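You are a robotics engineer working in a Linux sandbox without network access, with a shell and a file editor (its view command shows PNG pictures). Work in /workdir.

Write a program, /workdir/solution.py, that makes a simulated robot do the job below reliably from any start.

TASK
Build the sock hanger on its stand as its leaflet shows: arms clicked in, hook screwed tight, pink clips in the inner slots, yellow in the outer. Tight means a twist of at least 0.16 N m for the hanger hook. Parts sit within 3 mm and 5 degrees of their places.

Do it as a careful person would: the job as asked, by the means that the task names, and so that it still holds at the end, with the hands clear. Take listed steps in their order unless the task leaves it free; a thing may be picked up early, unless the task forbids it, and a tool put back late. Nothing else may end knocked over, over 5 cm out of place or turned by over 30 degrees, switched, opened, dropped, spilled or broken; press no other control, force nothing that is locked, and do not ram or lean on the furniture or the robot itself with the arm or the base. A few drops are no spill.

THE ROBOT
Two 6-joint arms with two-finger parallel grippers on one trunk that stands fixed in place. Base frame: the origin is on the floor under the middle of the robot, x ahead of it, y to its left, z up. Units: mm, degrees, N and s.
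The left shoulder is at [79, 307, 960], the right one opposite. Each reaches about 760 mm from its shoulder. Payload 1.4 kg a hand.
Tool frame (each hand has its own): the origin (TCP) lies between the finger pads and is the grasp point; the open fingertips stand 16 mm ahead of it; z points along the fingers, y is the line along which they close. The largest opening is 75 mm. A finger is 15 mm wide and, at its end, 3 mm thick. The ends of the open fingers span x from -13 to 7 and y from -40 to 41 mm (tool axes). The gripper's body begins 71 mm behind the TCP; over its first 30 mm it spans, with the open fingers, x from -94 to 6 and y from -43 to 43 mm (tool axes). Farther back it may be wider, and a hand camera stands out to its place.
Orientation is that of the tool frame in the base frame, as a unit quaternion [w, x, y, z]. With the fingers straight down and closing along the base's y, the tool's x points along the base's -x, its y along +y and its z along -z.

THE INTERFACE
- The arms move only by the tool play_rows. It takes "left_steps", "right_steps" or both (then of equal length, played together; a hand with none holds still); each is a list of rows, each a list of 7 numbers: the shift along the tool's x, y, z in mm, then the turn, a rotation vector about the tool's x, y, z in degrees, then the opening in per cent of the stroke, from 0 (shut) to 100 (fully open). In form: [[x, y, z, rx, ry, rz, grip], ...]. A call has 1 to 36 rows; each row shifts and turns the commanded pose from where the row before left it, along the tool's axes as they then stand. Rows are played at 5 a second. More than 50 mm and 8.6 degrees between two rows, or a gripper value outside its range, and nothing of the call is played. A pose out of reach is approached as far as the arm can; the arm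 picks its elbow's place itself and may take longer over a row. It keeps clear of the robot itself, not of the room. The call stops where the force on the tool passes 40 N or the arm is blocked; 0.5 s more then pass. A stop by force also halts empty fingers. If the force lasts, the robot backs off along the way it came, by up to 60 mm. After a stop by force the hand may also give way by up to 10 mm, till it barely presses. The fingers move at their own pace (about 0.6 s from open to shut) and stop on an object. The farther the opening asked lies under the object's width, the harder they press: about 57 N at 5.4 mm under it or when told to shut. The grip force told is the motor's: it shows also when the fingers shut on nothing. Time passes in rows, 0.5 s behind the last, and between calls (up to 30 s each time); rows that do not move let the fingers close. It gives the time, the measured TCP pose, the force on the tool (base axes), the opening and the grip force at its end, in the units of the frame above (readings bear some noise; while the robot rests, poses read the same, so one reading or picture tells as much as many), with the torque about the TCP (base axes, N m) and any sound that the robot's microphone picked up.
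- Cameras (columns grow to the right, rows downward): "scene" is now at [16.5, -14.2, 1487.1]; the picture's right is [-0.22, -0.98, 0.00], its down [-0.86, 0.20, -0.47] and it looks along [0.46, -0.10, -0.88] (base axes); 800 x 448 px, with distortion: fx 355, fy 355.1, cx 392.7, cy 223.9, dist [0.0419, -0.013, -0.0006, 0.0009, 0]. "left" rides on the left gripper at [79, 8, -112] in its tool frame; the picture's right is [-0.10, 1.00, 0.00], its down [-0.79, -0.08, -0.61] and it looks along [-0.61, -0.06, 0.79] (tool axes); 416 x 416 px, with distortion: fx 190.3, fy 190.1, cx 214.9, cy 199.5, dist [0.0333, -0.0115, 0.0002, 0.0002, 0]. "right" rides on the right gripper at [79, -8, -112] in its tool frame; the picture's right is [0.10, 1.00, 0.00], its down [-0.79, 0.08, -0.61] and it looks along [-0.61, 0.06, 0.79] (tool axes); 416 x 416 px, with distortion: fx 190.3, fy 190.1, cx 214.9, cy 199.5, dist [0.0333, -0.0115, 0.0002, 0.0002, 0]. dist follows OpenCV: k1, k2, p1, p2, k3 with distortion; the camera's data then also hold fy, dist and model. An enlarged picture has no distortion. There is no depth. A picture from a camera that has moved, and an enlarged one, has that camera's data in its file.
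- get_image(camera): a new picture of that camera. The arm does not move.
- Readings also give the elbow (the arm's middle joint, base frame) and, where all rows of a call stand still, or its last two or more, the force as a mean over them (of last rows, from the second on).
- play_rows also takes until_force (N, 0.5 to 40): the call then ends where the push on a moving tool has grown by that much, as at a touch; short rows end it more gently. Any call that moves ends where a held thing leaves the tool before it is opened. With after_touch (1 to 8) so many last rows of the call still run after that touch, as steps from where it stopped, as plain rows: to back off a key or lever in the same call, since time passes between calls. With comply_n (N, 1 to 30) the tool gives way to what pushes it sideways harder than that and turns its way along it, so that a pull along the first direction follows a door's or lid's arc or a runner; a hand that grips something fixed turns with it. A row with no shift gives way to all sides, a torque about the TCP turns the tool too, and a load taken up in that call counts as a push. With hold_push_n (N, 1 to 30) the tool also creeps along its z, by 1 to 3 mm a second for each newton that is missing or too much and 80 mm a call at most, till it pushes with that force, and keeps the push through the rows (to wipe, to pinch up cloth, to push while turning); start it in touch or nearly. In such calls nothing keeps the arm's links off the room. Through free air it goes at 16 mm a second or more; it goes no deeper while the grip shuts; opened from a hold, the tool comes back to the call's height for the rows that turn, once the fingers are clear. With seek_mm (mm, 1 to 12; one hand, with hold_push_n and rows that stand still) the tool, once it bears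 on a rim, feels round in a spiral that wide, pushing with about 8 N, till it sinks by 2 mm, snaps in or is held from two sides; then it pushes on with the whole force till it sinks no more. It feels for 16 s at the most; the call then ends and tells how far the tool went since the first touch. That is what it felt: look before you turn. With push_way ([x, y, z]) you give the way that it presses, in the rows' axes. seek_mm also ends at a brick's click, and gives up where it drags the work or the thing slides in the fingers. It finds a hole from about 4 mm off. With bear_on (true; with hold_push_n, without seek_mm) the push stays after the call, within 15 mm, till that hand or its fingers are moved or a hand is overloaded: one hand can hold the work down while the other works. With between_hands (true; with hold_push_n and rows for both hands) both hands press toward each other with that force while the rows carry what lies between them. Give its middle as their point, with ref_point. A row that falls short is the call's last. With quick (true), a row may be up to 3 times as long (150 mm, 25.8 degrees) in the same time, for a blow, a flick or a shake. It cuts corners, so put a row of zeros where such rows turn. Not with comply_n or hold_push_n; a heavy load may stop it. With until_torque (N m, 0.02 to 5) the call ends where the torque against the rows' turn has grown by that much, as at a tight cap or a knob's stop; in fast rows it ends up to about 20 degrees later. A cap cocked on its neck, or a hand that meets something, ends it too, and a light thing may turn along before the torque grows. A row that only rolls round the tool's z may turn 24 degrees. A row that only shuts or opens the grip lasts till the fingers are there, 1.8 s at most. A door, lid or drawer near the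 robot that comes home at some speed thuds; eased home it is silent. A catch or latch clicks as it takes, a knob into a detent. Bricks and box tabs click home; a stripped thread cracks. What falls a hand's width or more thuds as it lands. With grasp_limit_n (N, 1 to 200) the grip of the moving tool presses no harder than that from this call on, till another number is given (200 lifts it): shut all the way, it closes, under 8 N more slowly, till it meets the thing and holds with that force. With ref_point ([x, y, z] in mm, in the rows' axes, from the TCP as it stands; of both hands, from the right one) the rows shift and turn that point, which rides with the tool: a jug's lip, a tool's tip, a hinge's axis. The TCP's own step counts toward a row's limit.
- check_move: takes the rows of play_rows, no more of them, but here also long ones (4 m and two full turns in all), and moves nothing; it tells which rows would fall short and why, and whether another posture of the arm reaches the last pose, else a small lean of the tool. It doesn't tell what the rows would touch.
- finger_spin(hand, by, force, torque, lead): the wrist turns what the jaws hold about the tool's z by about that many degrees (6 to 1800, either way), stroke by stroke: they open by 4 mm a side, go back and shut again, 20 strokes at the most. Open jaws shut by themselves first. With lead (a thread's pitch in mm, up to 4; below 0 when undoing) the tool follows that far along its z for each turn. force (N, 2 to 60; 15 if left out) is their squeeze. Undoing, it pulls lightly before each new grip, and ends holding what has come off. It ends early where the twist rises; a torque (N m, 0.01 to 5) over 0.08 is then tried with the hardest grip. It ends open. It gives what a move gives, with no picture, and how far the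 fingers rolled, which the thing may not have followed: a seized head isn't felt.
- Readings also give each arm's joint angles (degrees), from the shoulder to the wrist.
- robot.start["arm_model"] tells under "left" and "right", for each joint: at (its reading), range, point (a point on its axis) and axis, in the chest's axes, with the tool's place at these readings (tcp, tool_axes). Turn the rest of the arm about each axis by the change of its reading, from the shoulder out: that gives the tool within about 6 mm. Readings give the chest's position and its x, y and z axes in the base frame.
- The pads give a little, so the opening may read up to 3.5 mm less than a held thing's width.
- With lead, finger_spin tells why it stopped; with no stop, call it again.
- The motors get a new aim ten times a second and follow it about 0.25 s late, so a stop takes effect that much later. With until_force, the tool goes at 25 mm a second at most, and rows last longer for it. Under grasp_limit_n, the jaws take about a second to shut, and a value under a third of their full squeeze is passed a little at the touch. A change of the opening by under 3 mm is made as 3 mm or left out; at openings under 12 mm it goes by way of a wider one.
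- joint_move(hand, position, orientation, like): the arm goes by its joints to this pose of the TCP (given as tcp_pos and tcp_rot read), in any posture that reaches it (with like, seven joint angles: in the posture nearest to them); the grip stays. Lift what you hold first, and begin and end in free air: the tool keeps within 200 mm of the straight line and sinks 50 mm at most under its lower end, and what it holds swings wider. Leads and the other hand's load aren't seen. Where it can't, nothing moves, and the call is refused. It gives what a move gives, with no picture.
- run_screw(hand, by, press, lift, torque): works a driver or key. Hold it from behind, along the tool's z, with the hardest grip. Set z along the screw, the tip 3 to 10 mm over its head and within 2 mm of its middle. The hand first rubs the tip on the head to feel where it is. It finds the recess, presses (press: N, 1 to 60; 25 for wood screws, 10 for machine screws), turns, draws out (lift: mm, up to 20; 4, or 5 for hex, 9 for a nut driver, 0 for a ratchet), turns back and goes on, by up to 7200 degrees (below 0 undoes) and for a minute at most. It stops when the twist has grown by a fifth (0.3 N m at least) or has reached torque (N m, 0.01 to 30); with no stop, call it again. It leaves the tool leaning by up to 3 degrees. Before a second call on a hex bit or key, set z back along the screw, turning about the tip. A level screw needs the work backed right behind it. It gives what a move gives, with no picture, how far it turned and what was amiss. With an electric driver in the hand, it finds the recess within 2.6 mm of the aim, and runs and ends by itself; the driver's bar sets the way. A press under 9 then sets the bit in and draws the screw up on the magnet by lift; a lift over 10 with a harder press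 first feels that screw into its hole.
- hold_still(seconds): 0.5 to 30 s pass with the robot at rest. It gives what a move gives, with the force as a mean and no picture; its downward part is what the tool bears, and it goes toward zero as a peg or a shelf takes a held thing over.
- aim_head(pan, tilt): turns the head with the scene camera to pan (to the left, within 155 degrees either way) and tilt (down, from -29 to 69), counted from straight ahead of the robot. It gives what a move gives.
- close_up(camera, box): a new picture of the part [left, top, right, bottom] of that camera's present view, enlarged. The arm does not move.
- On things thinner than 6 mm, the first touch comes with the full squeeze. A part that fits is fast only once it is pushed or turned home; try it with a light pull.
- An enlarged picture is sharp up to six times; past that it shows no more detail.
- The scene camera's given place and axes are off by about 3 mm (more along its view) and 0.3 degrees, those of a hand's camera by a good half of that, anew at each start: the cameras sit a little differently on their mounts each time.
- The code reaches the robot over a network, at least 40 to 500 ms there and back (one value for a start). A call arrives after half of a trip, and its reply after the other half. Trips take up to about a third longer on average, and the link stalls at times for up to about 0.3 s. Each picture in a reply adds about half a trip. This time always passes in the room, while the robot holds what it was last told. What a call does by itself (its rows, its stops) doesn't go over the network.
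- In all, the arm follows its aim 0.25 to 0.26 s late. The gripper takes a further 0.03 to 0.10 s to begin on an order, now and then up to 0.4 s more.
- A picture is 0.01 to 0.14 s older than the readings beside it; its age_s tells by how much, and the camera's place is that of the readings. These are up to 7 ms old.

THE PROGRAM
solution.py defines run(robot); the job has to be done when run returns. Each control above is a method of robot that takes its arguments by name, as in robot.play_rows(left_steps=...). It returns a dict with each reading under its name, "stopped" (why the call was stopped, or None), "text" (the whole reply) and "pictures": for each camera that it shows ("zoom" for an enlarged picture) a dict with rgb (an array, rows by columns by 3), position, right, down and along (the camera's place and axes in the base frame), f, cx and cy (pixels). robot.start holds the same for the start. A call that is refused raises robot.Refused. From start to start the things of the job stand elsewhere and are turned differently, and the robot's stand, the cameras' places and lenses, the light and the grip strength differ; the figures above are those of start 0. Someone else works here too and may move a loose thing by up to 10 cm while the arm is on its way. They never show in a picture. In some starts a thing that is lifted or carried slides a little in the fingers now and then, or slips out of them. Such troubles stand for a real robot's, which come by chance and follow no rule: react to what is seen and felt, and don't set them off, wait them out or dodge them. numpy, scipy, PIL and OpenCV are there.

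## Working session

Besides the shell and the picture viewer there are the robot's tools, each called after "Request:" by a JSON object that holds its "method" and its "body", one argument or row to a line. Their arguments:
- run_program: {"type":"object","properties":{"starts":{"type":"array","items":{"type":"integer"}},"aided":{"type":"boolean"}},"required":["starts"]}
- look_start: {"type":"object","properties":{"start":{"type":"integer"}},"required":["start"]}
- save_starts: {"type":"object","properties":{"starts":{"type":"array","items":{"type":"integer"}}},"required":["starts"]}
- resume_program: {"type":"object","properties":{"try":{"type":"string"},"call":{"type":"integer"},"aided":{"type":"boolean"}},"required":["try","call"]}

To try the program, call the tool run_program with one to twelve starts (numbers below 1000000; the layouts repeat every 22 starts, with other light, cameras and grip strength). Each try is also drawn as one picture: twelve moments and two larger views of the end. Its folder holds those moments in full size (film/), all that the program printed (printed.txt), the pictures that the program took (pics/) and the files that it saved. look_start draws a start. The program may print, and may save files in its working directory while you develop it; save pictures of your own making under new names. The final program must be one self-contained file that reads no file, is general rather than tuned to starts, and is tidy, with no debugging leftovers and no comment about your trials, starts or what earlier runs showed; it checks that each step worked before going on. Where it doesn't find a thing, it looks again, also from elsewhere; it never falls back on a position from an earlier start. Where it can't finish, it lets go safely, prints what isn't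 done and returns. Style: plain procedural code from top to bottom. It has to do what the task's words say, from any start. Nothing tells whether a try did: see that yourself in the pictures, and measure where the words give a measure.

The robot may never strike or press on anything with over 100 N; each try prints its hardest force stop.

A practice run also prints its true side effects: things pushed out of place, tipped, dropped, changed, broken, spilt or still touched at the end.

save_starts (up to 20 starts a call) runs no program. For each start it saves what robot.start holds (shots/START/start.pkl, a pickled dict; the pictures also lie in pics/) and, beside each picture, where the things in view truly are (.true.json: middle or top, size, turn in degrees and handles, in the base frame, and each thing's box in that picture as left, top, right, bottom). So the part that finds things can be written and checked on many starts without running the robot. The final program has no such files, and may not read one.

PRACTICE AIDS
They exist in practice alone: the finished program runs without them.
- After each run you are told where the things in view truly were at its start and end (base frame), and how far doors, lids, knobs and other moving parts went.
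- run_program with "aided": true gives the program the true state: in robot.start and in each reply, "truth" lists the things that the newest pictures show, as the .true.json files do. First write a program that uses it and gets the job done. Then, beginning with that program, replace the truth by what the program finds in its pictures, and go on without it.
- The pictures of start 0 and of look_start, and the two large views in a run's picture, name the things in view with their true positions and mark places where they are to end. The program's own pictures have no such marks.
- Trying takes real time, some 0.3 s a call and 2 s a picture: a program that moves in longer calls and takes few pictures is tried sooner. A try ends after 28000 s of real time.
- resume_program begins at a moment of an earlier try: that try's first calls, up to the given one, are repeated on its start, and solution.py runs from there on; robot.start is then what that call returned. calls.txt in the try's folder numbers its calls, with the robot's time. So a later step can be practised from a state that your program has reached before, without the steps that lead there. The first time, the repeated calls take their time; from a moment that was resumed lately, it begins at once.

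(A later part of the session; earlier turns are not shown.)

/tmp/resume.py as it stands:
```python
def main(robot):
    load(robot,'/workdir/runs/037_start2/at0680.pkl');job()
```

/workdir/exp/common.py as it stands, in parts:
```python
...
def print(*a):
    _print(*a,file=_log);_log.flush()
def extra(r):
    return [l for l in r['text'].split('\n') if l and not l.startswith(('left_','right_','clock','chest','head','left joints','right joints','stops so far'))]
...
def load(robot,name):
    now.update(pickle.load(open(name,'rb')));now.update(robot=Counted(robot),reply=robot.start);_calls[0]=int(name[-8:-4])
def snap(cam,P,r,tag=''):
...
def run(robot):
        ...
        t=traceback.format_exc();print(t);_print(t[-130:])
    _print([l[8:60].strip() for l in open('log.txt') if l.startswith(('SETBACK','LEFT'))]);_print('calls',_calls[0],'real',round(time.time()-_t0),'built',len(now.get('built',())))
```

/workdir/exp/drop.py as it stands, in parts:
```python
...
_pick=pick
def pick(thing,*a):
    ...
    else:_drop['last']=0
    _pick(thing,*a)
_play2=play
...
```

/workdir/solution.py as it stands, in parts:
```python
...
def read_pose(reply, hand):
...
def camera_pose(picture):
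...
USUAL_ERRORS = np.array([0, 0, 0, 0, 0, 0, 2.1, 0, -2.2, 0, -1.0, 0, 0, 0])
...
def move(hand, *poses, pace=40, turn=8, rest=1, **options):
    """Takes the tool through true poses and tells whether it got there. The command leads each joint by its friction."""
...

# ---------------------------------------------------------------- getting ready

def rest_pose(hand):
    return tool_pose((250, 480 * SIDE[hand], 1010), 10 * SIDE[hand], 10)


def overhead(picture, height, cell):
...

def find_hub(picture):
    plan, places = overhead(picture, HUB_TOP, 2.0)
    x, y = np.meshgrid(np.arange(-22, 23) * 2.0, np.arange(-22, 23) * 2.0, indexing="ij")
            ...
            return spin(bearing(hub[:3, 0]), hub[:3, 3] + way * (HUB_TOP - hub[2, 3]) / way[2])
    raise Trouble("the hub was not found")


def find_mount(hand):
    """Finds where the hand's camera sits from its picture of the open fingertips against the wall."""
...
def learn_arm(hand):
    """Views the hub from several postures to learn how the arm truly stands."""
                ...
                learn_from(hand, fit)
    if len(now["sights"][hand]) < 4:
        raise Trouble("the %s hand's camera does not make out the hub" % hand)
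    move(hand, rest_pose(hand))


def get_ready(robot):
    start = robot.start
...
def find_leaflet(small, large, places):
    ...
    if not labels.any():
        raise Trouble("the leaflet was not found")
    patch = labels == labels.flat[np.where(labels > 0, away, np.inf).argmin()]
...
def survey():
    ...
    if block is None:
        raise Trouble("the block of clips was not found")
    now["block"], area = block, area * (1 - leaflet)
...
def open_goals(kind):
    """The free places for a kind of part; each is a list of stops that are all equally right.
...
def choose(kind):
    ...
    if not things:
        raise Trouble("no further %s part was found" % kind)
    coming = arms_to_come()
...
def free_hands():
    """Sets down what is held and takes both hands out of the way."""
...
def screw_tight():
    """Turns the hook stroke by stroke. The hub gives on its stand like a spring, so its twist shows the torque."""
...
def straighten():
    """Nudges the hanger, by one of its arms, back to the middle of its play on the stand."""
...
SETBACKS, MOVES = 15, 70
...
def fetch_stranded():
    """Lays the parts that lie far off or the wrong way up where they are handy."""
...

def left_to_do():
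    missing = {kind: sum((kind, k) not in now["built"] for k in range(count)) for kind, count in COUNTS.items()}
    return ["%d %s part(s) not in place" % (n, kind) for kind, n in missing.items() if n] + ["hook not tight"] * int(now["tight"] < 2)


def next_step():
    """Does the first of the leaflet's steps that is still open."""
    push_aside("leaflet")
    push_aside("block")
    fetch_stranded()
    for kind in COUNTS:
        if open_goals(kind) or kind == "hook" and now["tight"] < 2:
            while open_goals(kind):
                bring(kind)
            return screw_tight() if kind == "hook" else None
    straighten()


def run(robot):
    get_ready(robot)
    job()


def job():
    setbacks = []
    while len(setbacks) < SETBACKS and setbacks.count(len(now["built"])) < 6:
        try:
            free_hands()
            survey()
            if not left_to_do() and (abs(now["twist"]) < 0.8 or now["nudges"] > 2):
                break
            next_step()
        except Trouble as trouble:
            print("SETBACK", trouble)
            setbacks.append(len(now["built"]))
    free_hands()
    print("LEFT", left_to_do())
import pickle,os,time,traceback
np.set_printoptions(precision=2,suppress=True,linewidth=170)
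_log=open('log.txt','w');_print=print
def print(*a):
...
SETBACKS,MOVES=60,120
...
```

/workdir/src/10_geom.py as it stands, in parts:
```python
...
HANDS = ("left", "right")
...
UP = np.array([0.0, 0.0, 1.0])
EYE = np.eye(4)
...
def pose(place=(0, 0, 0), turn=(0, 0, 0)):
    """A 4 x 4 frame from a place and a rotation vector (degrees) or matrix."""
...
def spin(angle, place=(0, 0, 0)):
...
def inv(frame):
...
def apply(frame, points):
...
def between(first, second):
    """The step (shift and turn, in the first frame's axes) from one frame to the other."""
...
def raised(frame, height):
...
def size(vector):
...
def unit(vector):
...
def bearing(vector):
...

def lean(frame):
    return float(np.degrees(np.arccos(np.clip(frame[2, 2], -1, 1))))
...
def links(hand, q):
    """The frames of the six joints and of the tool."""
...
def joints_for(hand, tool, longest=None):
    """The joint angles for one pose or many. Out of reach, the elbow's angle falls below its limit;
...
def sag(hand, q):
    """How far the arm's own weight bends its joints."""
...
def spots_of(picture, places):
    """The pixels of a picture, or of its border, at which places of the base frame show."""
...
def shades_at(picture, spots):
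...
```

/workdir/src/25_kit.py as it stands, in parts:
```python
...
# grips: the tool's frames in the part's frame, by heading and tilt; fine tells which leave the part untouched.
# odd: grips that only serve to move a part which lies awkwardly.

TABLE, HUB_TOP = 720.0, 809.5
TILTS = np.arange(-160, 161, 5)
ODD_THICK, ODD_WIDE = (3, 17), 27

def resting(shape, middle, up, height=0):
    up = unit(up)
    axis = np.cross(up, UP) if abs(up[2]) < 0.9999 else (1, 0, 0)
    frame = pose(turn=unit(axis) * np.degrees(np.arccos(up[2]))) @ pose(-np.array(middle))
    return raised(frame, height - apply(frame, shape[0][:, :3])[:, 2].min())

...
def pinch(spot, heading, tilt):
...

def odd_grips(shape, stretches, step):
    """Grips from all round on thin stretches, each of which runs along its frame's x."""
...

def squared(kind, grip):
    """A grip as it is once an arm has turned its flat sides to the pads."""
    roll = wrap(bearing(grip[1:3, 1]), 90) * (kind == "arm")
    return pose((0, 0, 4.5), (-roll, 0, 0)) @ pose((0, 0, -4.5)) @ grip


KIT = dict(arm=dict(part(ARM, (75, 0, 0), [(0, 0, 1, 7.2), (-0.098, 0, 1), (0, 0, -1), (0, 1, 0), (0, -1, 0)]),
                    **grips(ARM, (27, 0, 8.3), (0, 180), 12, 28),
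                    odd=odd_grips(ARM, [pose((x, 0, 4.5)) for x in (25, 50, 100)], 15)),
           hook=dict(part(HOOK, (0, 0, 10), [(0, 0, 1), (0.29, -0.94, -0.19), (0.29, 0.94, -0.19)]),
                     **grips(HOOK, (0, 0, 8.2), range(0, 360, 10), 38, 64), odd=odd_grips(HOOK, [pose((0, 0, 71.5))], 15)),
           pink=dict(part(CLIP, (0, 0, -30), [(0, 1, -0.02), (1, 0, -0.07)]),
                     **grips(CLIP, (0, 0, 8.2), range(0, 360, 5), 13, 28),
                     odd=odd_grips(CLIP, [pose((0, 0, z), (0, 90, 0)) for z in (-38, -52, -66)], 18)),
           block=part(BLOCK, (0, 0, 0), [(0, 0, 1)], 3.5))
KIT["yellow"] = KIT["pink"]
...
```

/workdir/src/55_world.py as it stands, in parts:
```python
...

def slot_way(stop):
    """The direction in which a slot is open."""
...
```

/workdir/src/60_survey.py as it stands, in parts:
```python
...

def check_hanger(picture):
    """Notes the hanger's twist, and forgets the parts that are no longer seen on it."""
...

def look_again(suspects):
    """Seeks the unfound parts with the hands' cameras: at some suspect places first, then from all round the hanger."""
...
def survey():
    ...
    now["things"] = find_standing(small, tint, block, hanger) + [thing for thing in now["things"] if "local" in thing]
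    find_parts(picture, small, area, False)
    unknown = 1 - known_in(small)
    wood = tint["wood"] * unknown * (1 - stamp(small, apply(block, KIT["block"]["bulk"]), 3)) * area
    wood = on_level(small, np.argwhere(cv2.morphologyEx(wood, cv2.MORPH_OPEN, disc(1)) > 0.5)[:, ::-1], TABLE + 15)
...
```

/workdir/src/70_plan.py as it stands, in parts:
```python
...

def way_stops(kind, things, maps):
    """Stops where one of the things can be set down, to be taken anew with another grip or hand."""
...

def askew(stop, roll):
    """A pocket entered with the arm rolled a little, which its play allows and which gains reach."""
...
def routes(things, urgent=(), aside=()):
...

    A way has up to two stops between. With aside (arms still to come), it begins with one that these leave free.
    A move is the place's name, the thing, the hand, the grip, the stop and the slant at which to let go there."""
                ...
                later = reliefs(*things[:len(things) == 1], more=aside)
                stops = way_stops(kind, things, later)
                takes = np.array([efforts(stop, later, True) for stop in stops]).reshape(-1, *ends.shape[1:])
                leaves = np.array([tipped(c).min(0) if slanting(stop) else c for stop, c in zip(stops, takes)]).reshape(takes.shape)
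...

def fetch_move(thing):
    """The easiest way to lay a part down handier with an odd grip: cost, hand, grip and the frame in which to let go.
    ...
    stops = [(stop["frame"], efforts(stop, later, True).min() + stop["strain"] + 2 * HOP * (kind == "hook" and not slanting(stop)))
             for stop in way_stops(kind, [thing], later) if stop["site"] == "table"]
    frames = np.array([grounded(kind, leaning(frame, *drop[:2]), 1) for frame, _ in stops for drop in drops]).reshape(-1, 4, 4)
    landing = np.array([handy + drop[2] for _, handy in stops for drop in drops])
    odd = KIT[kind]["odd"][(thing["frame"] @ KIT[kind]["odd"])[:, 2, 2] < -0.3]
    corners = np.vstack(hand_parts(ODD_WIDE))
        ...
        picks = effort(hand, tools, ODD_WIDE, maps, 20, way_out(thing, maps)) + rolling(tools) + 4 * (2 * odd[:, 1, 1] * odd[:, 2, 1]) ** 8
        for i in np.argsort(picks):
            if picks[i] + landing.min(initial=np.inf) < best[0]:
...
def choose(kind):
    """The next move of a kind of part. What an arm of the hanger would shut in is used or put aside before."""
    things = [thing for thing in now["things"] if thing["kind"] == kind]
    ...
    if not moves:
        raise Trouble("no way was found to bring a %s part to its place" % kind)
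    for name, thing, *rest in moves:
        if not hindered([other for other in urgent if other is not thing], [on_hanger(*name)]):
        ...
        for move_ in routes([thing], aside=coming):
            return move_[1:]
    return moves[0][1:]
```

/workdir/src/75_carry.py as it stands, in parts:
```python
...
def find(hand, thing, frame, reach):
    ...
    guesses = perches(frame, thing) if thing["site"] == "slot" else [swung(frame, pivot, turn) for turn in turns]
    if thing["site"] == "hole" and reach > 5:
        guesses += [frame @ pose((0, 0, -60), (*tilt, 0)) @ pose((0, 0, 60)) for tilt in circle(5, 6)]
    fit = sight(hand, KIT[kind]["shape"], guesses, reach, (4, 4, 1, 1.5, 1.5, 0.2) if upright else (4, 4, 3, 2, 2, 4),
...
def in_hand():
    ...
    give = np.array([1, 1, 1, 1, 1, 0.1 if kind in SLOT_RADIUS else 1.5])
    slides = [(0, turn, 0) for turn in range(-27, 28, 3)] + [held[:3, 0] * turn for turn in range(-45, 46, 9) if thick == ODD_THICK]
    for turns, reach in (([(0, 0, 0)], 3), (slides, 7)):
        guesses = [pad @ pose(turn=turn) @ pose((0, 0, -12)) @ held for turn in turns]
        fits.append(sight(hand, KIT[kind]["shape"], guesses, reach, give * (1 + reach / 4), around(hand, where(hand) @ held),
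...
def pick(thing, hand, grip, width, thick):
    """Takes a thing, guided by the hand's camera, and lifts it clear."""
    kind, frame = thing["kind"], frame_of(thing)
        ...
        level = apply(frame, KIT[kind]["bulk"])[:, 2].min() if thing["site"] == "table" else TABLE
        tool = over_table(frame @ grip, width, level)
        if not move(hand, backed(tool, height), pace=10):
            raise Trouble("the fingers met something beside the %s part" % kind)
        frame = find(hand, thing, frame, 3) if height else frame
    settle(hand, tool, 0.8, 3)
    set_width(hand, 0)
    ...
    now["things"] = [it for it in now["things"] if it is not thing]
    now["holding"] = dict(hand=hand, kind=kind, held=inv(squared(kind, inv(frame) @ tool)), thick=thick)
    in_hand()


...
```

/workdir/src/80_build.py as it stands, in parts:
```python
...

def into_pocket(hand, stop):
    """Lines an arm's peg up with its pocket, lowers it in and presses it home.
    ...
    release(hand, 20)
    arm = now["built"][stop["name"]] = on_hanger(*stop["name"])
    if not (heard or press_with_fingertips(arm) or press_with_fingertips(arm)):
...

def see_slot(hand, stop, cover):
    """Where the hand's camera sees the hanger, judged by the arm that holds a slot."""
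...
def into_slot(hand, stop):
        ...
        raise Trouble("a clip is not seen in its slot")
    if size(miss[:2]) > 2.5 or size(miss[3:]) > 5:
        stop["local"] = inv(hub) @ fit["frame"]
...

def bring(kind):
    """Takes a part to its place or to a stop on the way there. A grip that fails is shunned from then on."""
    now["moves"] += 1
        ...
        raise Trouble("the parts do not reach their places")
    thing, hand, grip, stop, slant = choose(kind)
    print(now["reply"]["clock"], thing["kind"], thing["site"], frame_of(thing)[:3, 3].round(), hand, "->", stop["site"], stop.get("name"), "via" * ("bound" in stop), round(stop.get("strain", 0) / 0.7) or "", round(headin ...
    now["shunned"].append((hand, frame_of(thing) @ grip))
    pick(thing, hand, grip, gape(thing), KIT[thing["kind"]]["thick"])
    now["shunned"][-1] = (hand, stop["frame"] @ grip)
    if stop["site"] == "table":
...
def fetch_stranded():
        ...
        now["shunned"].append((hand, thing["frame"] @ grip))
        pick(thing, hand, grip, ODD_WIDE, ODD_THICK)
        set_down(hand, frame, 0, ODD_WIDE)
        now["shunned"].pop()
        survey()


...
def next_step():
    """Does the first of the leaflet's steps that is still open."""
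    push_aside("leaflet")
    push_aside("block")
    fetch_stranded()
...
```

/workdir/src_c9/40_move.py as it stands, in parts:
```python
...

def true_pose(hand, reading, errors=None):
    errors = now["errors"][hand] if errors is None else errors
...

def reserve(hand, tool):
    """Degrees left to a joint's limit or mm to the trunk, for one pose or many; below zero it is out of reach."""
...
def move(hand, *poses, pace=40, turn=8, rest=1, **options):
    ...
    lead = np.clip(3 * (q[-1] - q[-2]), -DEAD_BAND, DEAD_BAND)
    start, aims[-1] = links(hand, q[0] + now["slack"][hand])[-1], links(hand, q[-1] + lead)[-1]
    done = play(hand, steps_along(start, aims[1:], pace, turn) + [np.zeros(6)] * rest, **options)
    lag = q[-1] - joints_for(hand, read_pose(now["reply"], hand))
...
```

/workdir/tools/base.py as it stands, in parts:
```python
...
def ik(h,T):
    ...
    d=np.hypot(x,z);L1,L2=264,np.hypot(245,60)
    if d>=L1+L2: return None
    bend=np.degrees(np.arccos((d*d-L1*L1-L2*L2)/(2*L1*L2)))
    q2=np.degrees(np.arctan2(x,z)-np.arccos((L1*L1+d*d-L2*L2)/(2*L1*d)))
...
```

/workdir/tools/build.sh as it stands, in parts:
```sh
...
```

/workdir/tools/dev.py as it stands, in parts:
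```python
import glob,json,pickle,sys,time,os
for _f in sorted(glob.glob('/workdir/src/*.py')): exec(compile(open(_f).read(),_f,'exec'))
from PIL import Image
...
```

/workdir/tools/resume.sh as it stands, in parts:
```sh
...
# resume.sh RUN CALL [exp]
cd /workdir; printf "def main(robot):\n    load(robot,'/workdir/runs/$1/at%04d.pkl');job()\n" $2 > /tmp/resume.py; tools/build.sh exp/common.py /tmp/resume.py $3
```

View /tmp/a.png

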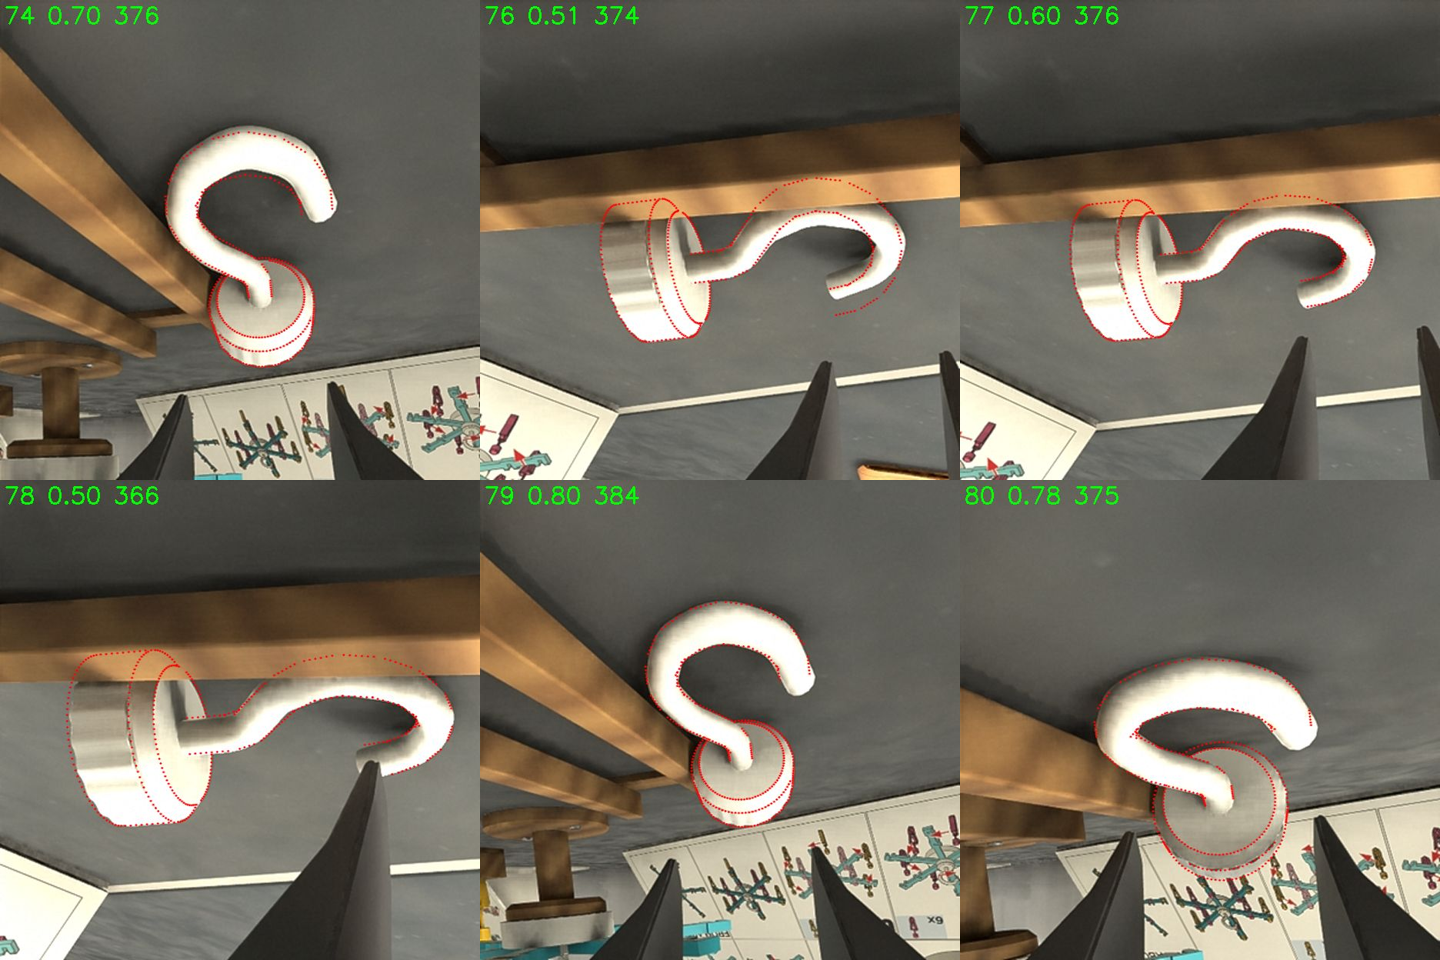

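```bash
cd /workdir; cp -r src src_c10; cat > /tmp/e1.py <<'E'
exec(open('/workdir/tools/sub.py').read())
# frames
sub('10','''def lean(frame):''','''def turn_onto(way, goal):
    """The least turn that takes one direction onto another."""
    axis = np.cross(way, goal)
    return unit(axis if size(axis) > 1e-6 else (1, 0, 0)) * np.degrees(np.arctan2(size(axis), np.dot(way, goal)))


def lean(frame):''')
# kit
sub('25','''# odd: grips that only serve to move a part which lies awkwardly.''','''# stretches: thin spots, on a line along the part's axis "long", where an odd grip can move a part that lies awkwardly.''')
sub('25','(3, 17), 27','(3, 17), 30')
cut('25','    up = unit(up)\n','    return raised(frame, height','    frame = pose(turn=turn_onto(up, UP)) @ pose(-np.array(middle))\n')
cut('25','def odd_grips','KIT = dict','''def squared(kind, grip):
    """An odd grip as it is once the part has turned its flat sides to the pads."""
    across = grip[:3, 1] * (1 - KIT[kind]["long"])
    pad = apply(grip, (0, 0, 12))
    return pose(pad, turn_onto(grip[:3, 1], across if kind == "hook" else across * (abs(across) == abs(across).max()))) @ pose(-pad) @ grip


''')
sub('25','odd=odd_grips(ARM, [pose((x, 0, 4.5)) for x in (25, 50, 100)], 15)),','stretches=[(x, 0, 4.5) for x in (25, 50, 100)], long=EYE[0, :3]),')
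sub('25','odd=odd_grips(HOOK, [pose((0, 0, 71.5))], 15)),','stretches=[(0, 0, 71.5)], long=EYE[0, :3]),')
sub('25','''
                     odd=odd_grips(CLIP, [pose((0, 0, z), (0, 90, 0)) for z in (-38, -52, -66)], 18)),''',''' stretches=[(0, 0, z) for z in (-38, -52, -66)], long=UP),''')
# move
sub('40','''    start, aims[-1] = links(hand, q[0] + now["slack"][hand])[-1], links(hand, q[-1] + lead)[-1]
''','''    start, aims[-1] = shifted(hand, aims[0], now["slack"][hand]), shifted(hand, aims[-1], lead)
''')
cut('40','def true_pose','def reserve','''def shifted(hand, tool, change, bend=0):
    """A tool's pose after a small change of the joints' angles, to which their sag is added so many times."""
    q = joints_for(hand, tool)
    return links(hand, q + change + bend * sag(hand, q))[-1] @ inv(links(hand, q)[-1]) @ tool


def true_pose(hand, reading, errors=None):
    errors = now["errors"][hand] if errors is None else errors
    return footing(hand, errors) @ shifted(hand, reading, errors[:6], 1)


def reading_for(hand, tool):
    """What the motors will read when the tool is truly at this pose."""
    errors = now["errors"][hand]
    return shifted(hand, inv(footing(hand, errors)) @ tool, -errors[:6], -1)


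''')
# plan
cut('70','def way_stops','def askew','''def table_stops(kind, maps):
    """Stops on the bare table, where a part can be set down to be taken anew with another grip or hand."""
    rests = KIT[kind]["rests"][1:2] if kind == "arm" else KIT[kind]["rests"]
    frames = [spin(yaw, spot) @ rest for spot in free_spots(maps) for rest in rests for yaw in range(0, 360, 20)]
    return [dict(kind=kind, site="table", frame=frame, strain=3 * ramp((inv(now["table"]) @ frame)[0, 3], -190, -290))
            for frame in frames if bare(apply(frame, KIT[kind]["points"]), maps)]


def slot_stops(kind):
    """Stops in the free slots, where a clip can hang to be taken anew."""
    return [on_hanger(kind, k, yaw) for k in vacant(kind) for yaw in range(0, 360, 20) if kind in SLOT_RADIUS]


''')
sub('70','''                stops = way_stops(kind, things, later)
''','''                stops = [] if aside else slot_stops(kind)
                stops += table_stops(kind, later) if aside or any(thing["site"] == "table" for thing in things) else []
''')
sub('70','With aside (arms still to come), it begins with one that these leave free.','With aside (parts to keep clear of), it begins with one on the table.')
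sub('70','''def fetch_move(thing):''','''def odd_grips(thing):
    """Grips on the thin stretches of a part as it lies, in the part's frame. They may be somewhat askew."""
    kind, frame = thing["kind"], thing["frame"]
    along = bearing(frame[:3, :3] @ KIT[kind]["long"])
    tools = np.array([spin(along + way + yaw, spot) @ pose(turn=(roll, 0, 0)) @ pinch((0, 0, 1.5), 0, tilt)
                      for spot in apply(frame, KIT[kind]["stretches"]) for way in (0, 180) for yaw in range(-40, 41, 20)
                      for roll in range(-30, 31, 15) for tilt in range(-36, 61, 12)])
    lifted = np.array([over_table(tool, ODD_WIDE, TABLE) for tool in tools])
    odd = inv(frame) @ lifted[np.linalg.norm((lifted - tools)[:, :3, 3], axis=1) < 4]
    odd = odd[untouched(KIT[kind]["shape"], odd, ODD_WIDE - 4)]
    return odd[untouched(KIT[kind]["shape"], [squared(kind, grip) for grip in odd], ODD_THICK[1])]


def fetch_move(thing):''')
sub('70','''             for stop in way_stops(kind, [thing], later) if stop["site"] == "table"]''','''             for stop in table_stops(kind, later)]''')
cut('70','    odd = KIT[kind]["odd"][','        for i in np.argsort(picks)','''    odd, corners, best = odd_grips(thing), np.vstack(hand_parts(ODD_WIDE)), (np.inf,)
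    tools, skew = thing["frame"] @ odd, np.array([size(between(grip, squared(kind, grip))[3:]) for grip in odd])
    for hand in HANDS:
        picks = effort(hand, tools, ODD_WIDE, maps, 20, way_out(thing, maps)) + rolling(tools) + (skew / 18) ** 2
''')
sub('70','''    """The next move of a kind of part. What an arm''','''    """The next move of a kind of part, if there is one. What an arm''')
sub('70','''        raise Trouble("no way was found to bring a %s part to its place" % kind)
''','''        return None
''')
sub('70','''            return move_[1:]
    return moves[0][1:]
''','''            return move_[1:]
    return moves[0][1:]


def clearing_move(kind):
    """The move that lays the nearest neighbour of a shut-in part aside."""
    shut_in = [thing for thing in now["things"] if thing["kind"] == kind]
    near = [(np.linalg.norm(points_of(thing)[::9, None, :2] - points_of(other)[::9, :2], axis=2).min(), other)
            for thing in shut_in for other in now["things"] if other["kind"] != kind and "local" not in other]
    for gap, other in sorted(near, key=lambda pair: pair[0]):
        for move_ in routes([other], aside=shut_in + arms_to_come()) if gap < 70 else ():
            return move_[1:]
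    raise Trouble("no way was found to bring the next %s part to its place" % kind)
''')
sub('55','''def slot_way(stop):''','''def vacant(kind):
    """The numbers of the places for a kind of part in which nothing is known to be."""
    taken = list(now["built"]) + [thing.get("name") for thing in now["things"]]
    return [k for k in range(COUNTS[kind]) if (kind, k) not in taken]


def slot_way(stop):''')
# carry
sub('75','''    if thing["site"] == "hole" and reach > 5:
''','''    if kind == "hook" and lean(frame) > 45 and reach > 5:
        guesses += [frame @ spin(turn) for turn in (-15, 15)]
    if thing["site"] == "hole" and reach > 5:
''')
sub('75','''    slides = [(0, turn, 0) for turn in range(-27, 28, 3)] + [held[:3, 0] * turn for turn in range(-45, 46, 9) if thick == ODD_THICK]
''','''    slides = [(0, turn, 0) for turn in range(-27, 28, 3)]
    slides += [held[:3, :3] @ KIT[kind]["long"] * turn for turn in range(-90, 91, 9) if thick == ODD_THICK]
''')
sub('75','''    """Takes a thing, guided by the hand's camera, and lifts it clear."""''','''    """Takes a thing, guided by the hand's camera, and lifts it clear. Tells whether the grip suited the thing as it was seen."""''')
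sub('75','''        tool = over_table(frame @ grip, width, level)
''','''        tool = over_table(frame @ grip, width, level)
        if reserve(hand, tool) < -4:
            thing["frame"] = frame
            return False
''')
sub('75','''    now["holding"] = dict(hand=hand, kind=kind, held=inv(squared(kind, inv(frame) @ tool)), thick=thick)
    in_hand()
''','''    grip = inv(frame) @ tool
    now["holding"] = dict(hand=hand, kind=kind, held=inv(squared(kind, grip) if thick == ODD_THICK else grip), thick=thick)
    in_hand()
    return True
''')
# survey
cut('60','def check_hanger','def look_again','''def scene_fit(picture, shape, frames, reach, cover, give):
    fit = search(cropped(picture, apply(frames[0], shape[0][:, :3]), 60), shape, [inv(now["scene"]) @ frame for frame in frames], reach,
                 [part @ now["scene"] for part in cover], give)
    return dict(fit, frame=now["scene"] @ fit["view"])


def check_hanger(picture):
    """Notes the hanger's twist, and forgets the parts that are no longer seen on it."""
    whole = joined(HUB, *[placed(ARM, thing["local"]) for thing in now["built"].values() if thing["kind"] == "arm"])
    hub = scene_fit(picture, whole, [now["hub"] @ spin(turn) for turn in np.arange(-9, 8, 1.5)], 2, (), (1, 1, 0.1, 0.5, 0.5, 2))
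    if hub["share"] < 0.45:
        raise Trouble("the hanger is not seen on its stand")
    now["twist"] = between(now["hub"], hub["frame"])[5]
    for thing in [thing for thing in now["things"] if "local" in thing] + list(now["built"].values()):
        frames = [frame_of(thing) @ spin(turn) for turn in (range(0, 360, 15) if thing["kind"] == "hook" else (0,))]
        seen = scene_fit(picture, KIT[thing["kind"]]["shape"], frames, 2, around("scene", frames[0], thing), (1.5, 1.5, 1, 1, 1, 3))
        print("   check", thing["name"], round(seen["share"], 2), seen["count"], between(frames[0], seen["frame"]))
        if seen["share"] < 0.4:
            now["built"].pop(thing["name"], None)
            now["things"] = [other for other in now["things"] if other is not thing]
        elif thing["kind"] == "hook":
            thing["local"] = thing["local"] @ spin(bearing((inv(frames[0]) @ seen["frame"])[:3, 0]))


def find_placed(picture):
    """Seeks the unfound parts in their places on the hanger, where they may have been left unfinished."""
    for stop in [on_hanger(kind, k) for kind in COUNTS for k in vacant(kind)]:
        kind = stop["kind"]
        if not unfound(kind) or kind in SLOT_RADIUS and ("arm", stop["name"][1]) not in now["built"]:
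            continue
        frames = [stop["frame"] @ spin(yaw) for yaw in range(0, dict(arm=1, hook=360).get(kind, 180), 20)]
        if kind in SLOT_RADIUS:
            frames = [perch for frame in frames for perch in perches(frame, stop)]
        seen = scene_fit(picture, KIT[kind]["shape"], frames, 7, around("scene", frames[0]), (3, 3, 3, 3, 3, 5))
        shades = shades_at(picture, spots_of(picture, apply(seen["frame"], KIT[kind]["spot"] + np.c_[circle(4, 8), np.zeros(8)])))
        print("   placed", stop["name"], round(seen["share"], 2), seen["count"], tints(shades[None])[kind].mean().round(2), between(frames[0], seen["frame"]))
        if seen["share"] < 0.6 or tints(shades[None])[kind].mean() < 0.5:
            continue
        if kind in SLOT_RADIUS:
            now["things"].append(dict(stop, local=inv(hanger()) @ seen["frame"]))
        elif kind == "hook":
            now["built"][stop["name"]], now["tight"] = on_hanger(kind, 0, bearing((inv(hanger()) @ seen["frame"])[:3, 0])), 0
        else:
            now["built"][stop["name"]] = dict(stop, loose=1)


''')
sub('60','''    find_parts(picture, small, area, False)
''','''    find_parts(picture, small, area, False)
    find_placed(picture)
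''')
# build
cut('80','''    arm = now["built"][stop["name"]] = on_hanger''','def see_slot','''    now["built"][stop["name"]] = dict(on_hanger(*stop["name"]), loose=int(not heard))
    press_loose_arms()


''')
sub('80','''def into_pocket(''','''def press_loose_arms():
    """An arm's "loose" counts the presses at which it was not heard to click."""
    for arm in now["built"].values():
        while 0 < arm.get("loose", 0) < 4:
            arm["loose"] += 1
            if press_with_fingertips(arm):
                arm["loose"] = 0


def into_pocket(''')
sub('80','if size(miss[:2]) > 2.5 or size(miss[3:]) > 5:','if size(miss[:2]) > 2.5 or size(miss[3:]) > 4:')
sub('80','def bring(kind):','def bring(thing, hand, grip, stop, slant):')
sub('80','''    thing, hand, grip, stop, slant = choose(kind)
''','')
sub('80','''    pick(thing, hand, grip, gape(thing), KIT[thing["kind"]]["thick"])
''','''    if not pick(thing, hand, grip, gape(thing), KIT[thing["kind"]]["thick"]):
        return
''')
sub('80','''        pick(thing, hand, grip, ODD_WIDE, ODD_THICK)
        set_down(hand, frame, 0, ODD_WIDE)
        now["shunned"].pop()
        survey()
''','''        if pick(thing, hand, grip, ODD_WIDE, ODD_THICK):
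            set_down(hand, frame, 0, ODD_WIDE)
            now["shunned"].pop()
            survey()
''')
sub('80','''    push_aside("leaflet")
''','''    press_loose_arms()
    push_aside("leaflet")
''')
sub('80','''                bring(kind)
''','''                move_ = choose(kind)
                if not move_:
                    return bring(*clearing_move(kind))
                bring(*move_)
''')
sub('exp/drop.py','    _pick(thing,*a)','    return _pick(thing,*a)')
E
python3 /tmp/e1.py && sed -i 's/squared(t\[.kind.\],m\[2\])/squared(t["kind"],m[2])/' tools/fe.py && time python3 tools/fe.py 040_start{0,4,6,9,12,13,16}
```

```text
runs/040_start0/at0546.pkl
arm [475. 149. 757.] 165 usual 4.1 7.8 left [24. -0.  2.] -46/48/0 -> [366.  31. 836.] [-0.84  0.    0.54] 60/-63/0 2
runs/040_start4/at0410.pkl
arm [605. 213. 729.] 90 usual inf 20.3 left [100.  -3.   4.] 38/-12/-15 -> [386.  96. 761.] [-0.27 -0.39  0.88] -51/22/-62 1
runs/040_start6/at0592.pkl
arm [411. -98. 729.] 179 usual inf 18.8 left [25. -0.  1.] -130/36/0 -> [561. 242. 844.] [-0.9   0.    0.43] -120/-79/0 2
arm [ 593. -196.  731.] 89 usual inf NONE 2
runs/040_start9/at0387.pkl
arm [424. 135. 729.] 180 usual inf 8.7 left [25. -0.  0.] 10/48/-0 -> [421. 222. 844.] [-0.9   0.    0.43] -120/-68/0 2
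uns/040_start12/at1289.pkl
pink [ 499. -178.  727.] 91 usual inf NONE 10
pink [ 362. -229.  746.] 97 usual inf NONE 11
uns/040_start13/at0476.pkl
arm [517. 202. 729.] 179 usual inf 18.3 left [25. -0.  1.] -96/36/-0 -> [259.  18. 844.] [-0.9   0.    0.43] 60/-79/-0 1
arm [401. 166. 730.] 179 usual inf 16.3 left [25. -0.  1.] -97/48/-0 -> [320. 322. 844.] [-0.9   0.    0.43] -100/-67/0 1
uns/040_start16/at0679.pkl
arm [544.  34. 729.] 90 usual inf 19.3 right [100.  -4.   3.] 40/24/-15 -> [473. 314. 738.] [-0.1  -0.4   0.91] 68/37/-65 2
real	0m39.333s
user	0m41.762s
sys	0m0.425s
```

```bash
cd /workdir; cat > /tmp/z.py <<'E'
exec(open('/workdir/tools/fe.py').read().split("if __name__")[0])
ims=[]
for r in ('040_start6','040_start12'):
    f=sorted(glob.glob(f'/workdir/runs/{r}/at*.pkl'))[-1]
    now.clear();now.update(pickle.load(open(f,'rb')));print(now['hub'][:3,3],list(now['built']))
    m=reliefs()
    im=cv2.applyColorMap(((m[0]-720)*2).clip(0,255).astype(np.uint8),cv2.COLORMAP_JET)[::-1,::-1][120:420,180:580,::-1]
    ims.append(cv2.resize(im,None,fx=2,fy=2,interpolation=cv2.INTER_NEAREST))
    for t in stranded():
        odd=odd_grips(t);T=t['frame']@odd;maps=reliefs(t);w=way_out(t,maps)
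        print(t['kind'],t['frame'][:3,3],len(odd),w)
        for h in HANDS:
            r1=reserve(h,T)>3;a=room(h,T,ODD_WIDE,maps)>0
            print(h,r1.sum(),a.sum(),(r1&a).sum(),np.isfinite(effort(h,T,ODD_WIDE,maps,20,w)).sum(),np.isfinite(effort(h,T,ODD_WIDE,maps,20)).sum())
        if t['kind']=='pink':
            try:
                m=clearing_move('pink');print(m[0]['kind'],m[0]['frame'][:3,3],m[1],desc(m[0]['frame']@m[2]),m[3]['frame'][:3,3],desc(m[3]['frame']@m[2]))
            except Trouble as e:print(e)
sheet(ims,2)
E
python3 /tmp/z.py
```

```text
[514.11 -71.72 809.5 ] [('arm', 0), ('arm', 4), ('arm', 2), ('arm', 5)]
arm [411.19 -98.19 729.29] 113 None
left 55 50 31 31 31
right 56 50 32 32 32
arm [ 592.94 -195.97  731.42] 429 [97.76 14.08 25.  ]
left 26 0 0 0 0
right 131 0 0 0 0
[ 524.68 -124.7   809.5 ] [('arm', 0), ('arm', 4), ('arm', 2), ('arm', 5), ('arm', 3), ('arm', 1), ('hook', 0), ('pink', 0), ('pink', 5), ('pink', 2), ('pink', 1)]
pink [ 498.69 -177.62  727.46] 375 [-34.42 -99.53  25.  ]
left 60 0 0 0 0
right 190 0 0 0 0
yellow [ 364.35 -250.52  800.13] right -64/-44/0 [414.02  75.   726.7 ] -30/46/5
pink [ 361.87 -229.35  745.79] 763 None
left 196 0 0 0 0
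right 533 0 0 0 0
yellow [ 364.35 -250.52  800.13] right -64/-44/0 [414.02  75.   726.7 ] -30/46/5
```

View /tmp/a.png

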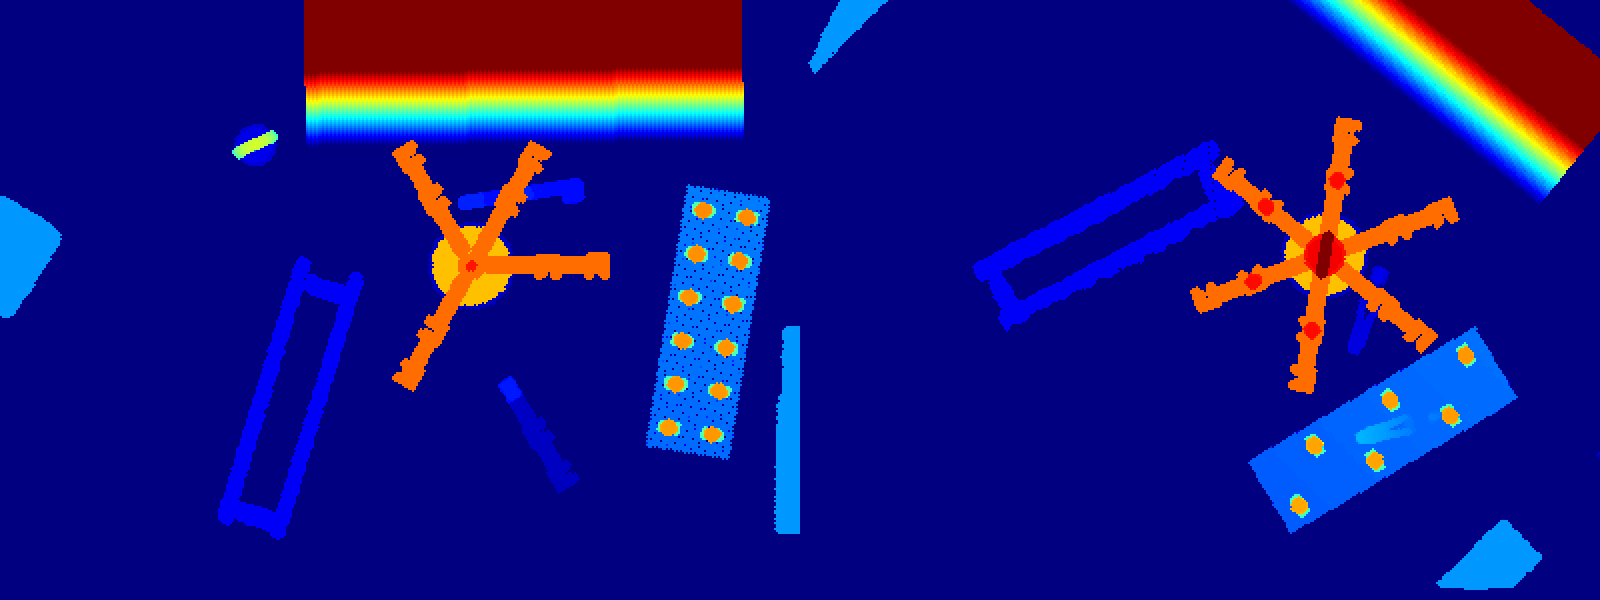

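```bash
cd /workdir; for d in runs/03[0-9]_start*; do [ -f $d/log.txt ] && awk -v d=$d '/^[0-9.]+ (arm|hook|pink|yellow|fetch) /{n++;last=$2" "$3} /^SETBACK/{print d,"move",n,last,"|",substr($0,9,70)}' $d/log.txt; done | sed 's/runs.//' | awk '{k=$1 $3 $NF; if(k!=p)print; p=k}' | cut -c1-130
```

```text
033_start0 move 10 hook table | the hook part is not where it was seen
033_start0 move 10 hook table | no way was found to bring a hook to its place
033_start1 move 17 pink hole | the hand's camera does not make out an arm's slot
033_start1 move 17 pink hole | no way was found to bring a arm to its place
033_start10 move 6 arm table | no way was found to bring a arm to its place
033_start2 move 3 arm table | an arm does not click in
033_start2 move 10 arm table | the hand's camera does not make out the hub
033_start2 move 10 arm table | the hanger is not seen on its stand
033_start4 move 9 hook table | the hand met something at the hook
033_start7 move 2 arm table | the fingers met something beside the arm part
033_start7 move 6 arm table | the fingers met something beside the arm part
033_start7 move 7 arm table | the arm part is not seen in the fingers
033_start7 move 9 arm table | the fingers met something beside the arm part
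033_start7 move 14 arm table | the left hand met something on its way
033_start7 move 14 arm table | no further arm was found
037_start0 move 10 hook table | the hook part is not where it was seen
037_start0 move 14 pink hole | the pink part is not where it was seen
037_start0 move 15 pink hole | the pink part is not where it was seen
037_start0 move 16 pink hole | a clip is not seen in its slot
037_start0 move 21 pink hole | no further pink part was found
037_start10 move 2 fetch arm | the arm part is not seen in the fingers
037_start10 move 3 arm table | the hand's camera does not make out the hub
037_start10 move 6 hook table | the hook part is not where it was seen
037_start10 move 7 hook table | the hook part is not where it was seen
037_start10 move 8 hook table | the right hand met something on its way
037_start10 move 15 hook table | the hand met something at the hook
037_start12 move 12 hook table | the hand met something at the hook
037_start16 move 13 pink hole | a clip is not seen in its slot
037_start16 move 14 pink slot | the pink part is not where it was seen
037_start16 move 15 pink slot | the pink part is not where it was seen
037_start16 move 16 pink slot | the pink part is not where it was seen
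037_start16 move 17 pink slot | the pink part is not where it was seen
037_start16 move 18 pink slot | the pink part is not where it was seen
037_start2 move 12 hook table | the hook is not seen on the stud
037_start2 move 17 pink hole | no way was found to bring a pink part to its place
037_start5 move 4 arm table | the hand's camera does not make out the hub
037_start5 move 5 arm table | the hand's camera does not make out the hub
037_start5 move 9 arm table | the right hand met something on its way
037_start5 move 13 arm table | no further arm part was found
039_start1 move 9 arm table | the arm part has slipped
039_start1 move 9 arm table | the left hand stopped on its way: stopped in row 1 (left hand): the he
039_start10 move 19 pink hole | the pink part is not where it was seen
039_start10 move 27 yellow hole | the yellow part is not where it was seen
039_start18 move 12 hook table | the hook is not seen on the stud
039_start18 move 16 pink slot | the hand's camera does not make out an arm's slot
039_start3 move 6 arm table | the fingers did not get the arm part
039_start8 move 9 arm table | the right hand stopped on its way: stopped in row 4 (right hand): the 
039_start8 move 12 hook table | the hand met something at the hook
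039_start8 move 12 hook table | the hanger is not seen on its stand
```

```bash
cd /workdir; cat > /tmp/e2.py <<'E'
exec(open('/workdir/tools/sub.py').read())
import re,glob
sub('50','''def find_hub(picture):
    plan,''','''def turn_head():
    """Turns the head to the next of its views of the table, and takes a picture."""
    pan, tilt = HEAD_VIEWS[now["views"] % len(HEAD_VIEWS)]
    now["reply"], now["views"] = now["robot"].aim_head(pan=pan, tilt=tilt), now["views"] + 1
    picture = now["robot"].get_image(camera="scene")["pictures"]["scene"]
    now["scene"] = camera_pose(picture)
    return dict(picture, eye=now["scene"])


def lost(what):
    """The trouble that something is not seen; the next look for it is from elsewhere."""
    turn_head()
    return Trouble("%s is not seen" % what)


def find_hub(picture):
    """The hub's frame, if the scene picture shows it."""
    plan,''')
sub('50','''    raise Trouble("the hub was not found")
''','')
sub('50','''getting ready

''','''getting ready

HEAD_VIEWS = ((0, 55), (10, 52), (0, 55), (-10, 52), (0, 55), (0, 45))


''')
cut('50','def get_ready',None,'''def get_ready():
    """Finds the hub, and by it how the hands and their cameras truly stand."""
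    for hand in HANDS:
        find_mount(hand)
        move(hand, rest_pose(hand))
    for _ in HEAD_VIEWS:
        picture = now["overview"] = turn_head()
        now["hub"] = find_hub(picture)
        if now["hub"] is not None:
            break
    else:
        raise Trouble("the hub is not seen")
    u, v = spots_of(picture, now["hub"][:3, 3])[0]
    now["white"] = np.percentile(picture["rgb"][v - 10:v + 11, u - 10:u + 11], 85, axis=(0, 1))
    for hand in HANDS:
        learn_arm(hand)
''')
sub('60','raise Trouble("the leaflet was not found")','raise lost("the leaflet")')
sub('60','raise Trouble("the hanger is not seen on its stand")','raise lost("the hanger on its stand")')
sub('60','raise Trouble("the block of clips was not found")','raise lost("the block of clips")')
sub('70','raise Trouble("no further %s part was found" % kind)','raise lost("the next %s part" % kind)')
cut('80','def left_to_do',None,'''def left_to_do():
    missing = {kind: sum((kind, k) not in now["built"] for k in range(count)) for kind, count in COUNTS.items()}
    return ["%d %s part(s) not in place" % (n, kind) for kind, n in missing.items() if n] + ["hook not tight"] * int(now["tight"] < 2)


def next_step():
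    """Does the first of the leaflet's steps that is still open."""
    press_loose_arms()
    push_aside("leaflet")
    push_aside("block")
    fetch_stranded()
    for kind in COUNTS:
        if open_goals(kind) or kind == "hook" and now["tight"] < 2:
            while open_goals(kind):
                move_ = choose(kind)
                if not move_:
                    return bring(*clearing_move(kind))
                bring(*move_)
            return screw_tight() if kind == "hook" else None
    straighten()


def build():
    """Goes from step to step. After each step or setback the hands are freed and the table is looked over anew."""
    setbacks = []
    while len(setbacks) < SETBACKS and setbacks.count(len(now["built"])) < 8:
        try:
            free_hands()
            survey()
            if not left_to_do() and (abs(now["twist"]) < 0.8 or now["nudges"] > 2):
                return
            next_step()
        except Exception as trouble:
            print("Setback:", trouble)
            trace(trouble)  #dbg
            setbacks.append(len(now["built"]))


def attempt(step):
    """Tells whether a step went through."""
    try:
        step()
    except Exception as trouble:
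        print("Setback:", trouble)
        trace(trouble)  #dbg
        return False
    return True


def run(robot):
    start = robot.start
    now.update(robot=robot, reply=start, lens=start["pictures"], width={h: 75 for h in HANDS}, sights={h: [] for h in HANDS},
               errors={h: USUAL_ERRORS for h in HANDS}, slack={h: np.zeros(6) for h in HANDS},
               mount={h: inv(read_pose(start, h)) @ camera_pose(start["pictures"][h]) for h in HANDS},
               twist=0.0, tight=0, moves=0, nudges=0, views=0, built={}, things=[], shunned=[], missed=[], holding=None)
    if attempt(get_ready):
        build()
    finish()


def finish():
    undone = [] if any(attempt(free_hands) for _ in range(3)) else ["hands not clear"]
    undone += left_to_do() + ["an arm not heard to click in" for arm in now["built"].values() if arm.get("loose")]
    print("Not done: " + ", ".join(undone) if undone else "The sock hanger is built.")
''')
sub('50','''    if len(now["sights"][hand]) < 4:
        raise Trouble("the %s hand's camera does not make out the hub" % hand)
    move(hand, rest_pose(hand))
''','''    move(hand, rest_pose(hand))
    if len(now["sights"][hand]) < 4:
        raise Trouble("the %s hand's camera does not make out the hub" % hand)
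''')
sub('80','    if attempt(get_ready):','    if any(attempt(get_ready) for _ in range(2)):')
for f in glob.glob('/workdir/src/*.py'):
    L=open(f).read().split('\n')
    for i,l in enumerate(L):
        if re.match(r'\s*(print\(|show\(|now\["log"\])',l) and '#dbg' not in l and 'Setback:' not in l and 'Not done' not in l:L[i]=l+'  #dbg'
    open(f,'w').write('\n'.join(L))
sub('exp/common.py','''def extra(r):''','''def trace(t):
    if not isinstance(t,Trouble):print(traceback.format_exc());_print('EXC',repr(t)[:80])
def extra(r):''')
sub('exp/common.py',"[l[8:60].strip() for l in open('log.txt') if l.startswith(('SETBACK','LEFT'))]","[l.replace('Setback: the','')[:44].strip() for l in open('log.txt') if l.startswith(('Setback','Not done','The sock'))]")
sub('exp/common.py',"    now.update(pickle.load(open(name,'rb')));","    now['views']=1;now.update(pickle.load(open(name,'rb')));")
sub('tools/resume.sh','job()','build();finish()')
E
python3 /tmp/e2.py; cat > tools/final.sh <<'E'
#!/bin/bash
cd /workdir; cat src/*.py | grep -v '#dbg$' > solution.py; python3 -m py_compile solution.py && wc -l solution.py; python3 -m pyflakes solution.py 2>/dev/null
E
chmod +x tools/final.sh; tools/final.sh; grep -n "print\|show(" solution.py; grep -c "#dbg" src/*
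```

```text
2151 solution.py
2123:            print("Setback:", trouble)
2132:        print("Setback:", trouble)
2151:    print("Not done: " + ", ".join(undone) if undone else "The sock hanger is built.")
src/10_geom.py:0
src/20_shape.py:0
src/25_kit.py:0
src/30_fit.py:0
src/40_move.py:0
src/50_start.py:0
src/55_world.py:0
src/60_survey.py:4
src/70_plan.py:1
src/75_carry.py:1
src/80_build.py:13
```

```bash
cd /workdir; grep -h "the he\|left the\|slip" runs/03*/log.txt | sed 's/  */ /g' | cut -c1-330 | head; grep -B8 -A8 "has slipped" runs/039_start1/log.txt | sed 's/  */ /g' | cut -c1-250
```

```text
 play#430 travel l t 636.4 [559.84 77.41 890.44] F [ 0.8 -0.6 -0.3] op 0.0 stopped in row 19 (left hand): the held thing left the tool; the commanded pose is now the measured one ['heard: thud', 'stopped in row 19 (left hand): the held thing left the tool; the commanded pose is now the measured one']
 play#339 travel r t 609.1 [326.51 252.53 905.63] F [-1.4 -1. 0. ] op 0.0 stopped in row 5 (right hand): the held thing left the tool; the commanded pose is now the measured one ['heard: thud, thud', 'stopped in row 5 (right hand): the held thing left the tool; the commanded pose is now the measured one']
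SETBACK the arm part has slipped
 play#282 travel l t 416.6 [273.77 329.13 790.74] F [ 0.1 1. -0.5] op 0.0 stopped in row 1 (left hand): the held thing left the tool; the commanded pose is now the measured one ['stopped in row 1 (left hand): the held thing left the tool; the commanded pose is now the measured one']
SETBACK the left hand stopped on its way: stopped in row 1 (left hand): the held thing left the tool; the commanded pose is now the measured one
 play#244 <genexpr> l t 391.8 [514.06 265.96 796.04] F [ 4.3 -1.4 -1.1] op 0.0 stopped in row 3 (left hand): the held thing left the tool; the commanded pose is now the measured one ['stopped in row 3 (left hand): the held thing left the tool; the commanded pose is now the measured one']
 play#364 travel r t 570.5 [358.22 35.4 796.07] F [ 0.7 0.4 -0.4] op 0.0 stopped in row 4 (right hand): the held thing left the tool; the commanded pose is now the measured one ['stopped in row 4 (right hand): the held thing left the tool; the commanded pose is now the measured one']
SETBACK the right hand stopped on its way: stopped in row 4 (right hand): the held thing left the tool; the commanded pose is now the measured one
 way 29 [788, 791, 784, 784, 790, 779] 2.0
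 fit 46 in_hand l 0.85 48 [-0.01 0.01 0.04 -0.14 -0.1 -0.02]
 fit 47 find l 0.98 246 [ 1.31 0.26 -1.24 0.75 0.28 -0.11]
--- call 273 real 257
402.7 arm table [267. 352. 732.] left -> pocket ('arm', 0) 3 15 25 [5.3]
 way 28 [782, 862, 895, 888, 893, 862, 784] 2.0
 fit 48 find l 0.94 381 [-1.08 0.67 0.4 -0.28 -0.31 0.03]
 fit 49 find l 0.92 311 [-0.81 -0.01 0.07 -0.31 0.5 0.27]
SETBACK the arm part has slipped
 way 5 [790, 782] 1.0
 play#282 travel l t 416.6 [273.77 329.13 790.74] F [ 0.1 1. -0.5] op 0.0 stopped in row 1 (left hand): the held thing left the tool; the commanded pose is now the measured one ['stopped in row 1 (left hand): the held thing left the tool; the command
SETBACK the left hand stopped on its way: stopped in row 1 (left hand): the held thing left the tool; the commanded pose is now the measured one
 way 13 [816, 896, 916, 916, 916, 916, 976] 2.0
 check ('arm', 1) 0.95 472 [ 0.39 -0.18 -0.02 -0.27 -0.01 0.44]
 check ('arm', 5) 0.92 496 [-0.22 0.43 0.02 0.26 -0.05 -0.04]
 check ('arm', 3) 0.99 357 [-0.21 -0.3 0.07 0.13 0.08 -0.07]
 check ('arm', 4) 0.94 491 [-0.77 0.26 -0.08 0.46 0.52 -0.11]
```

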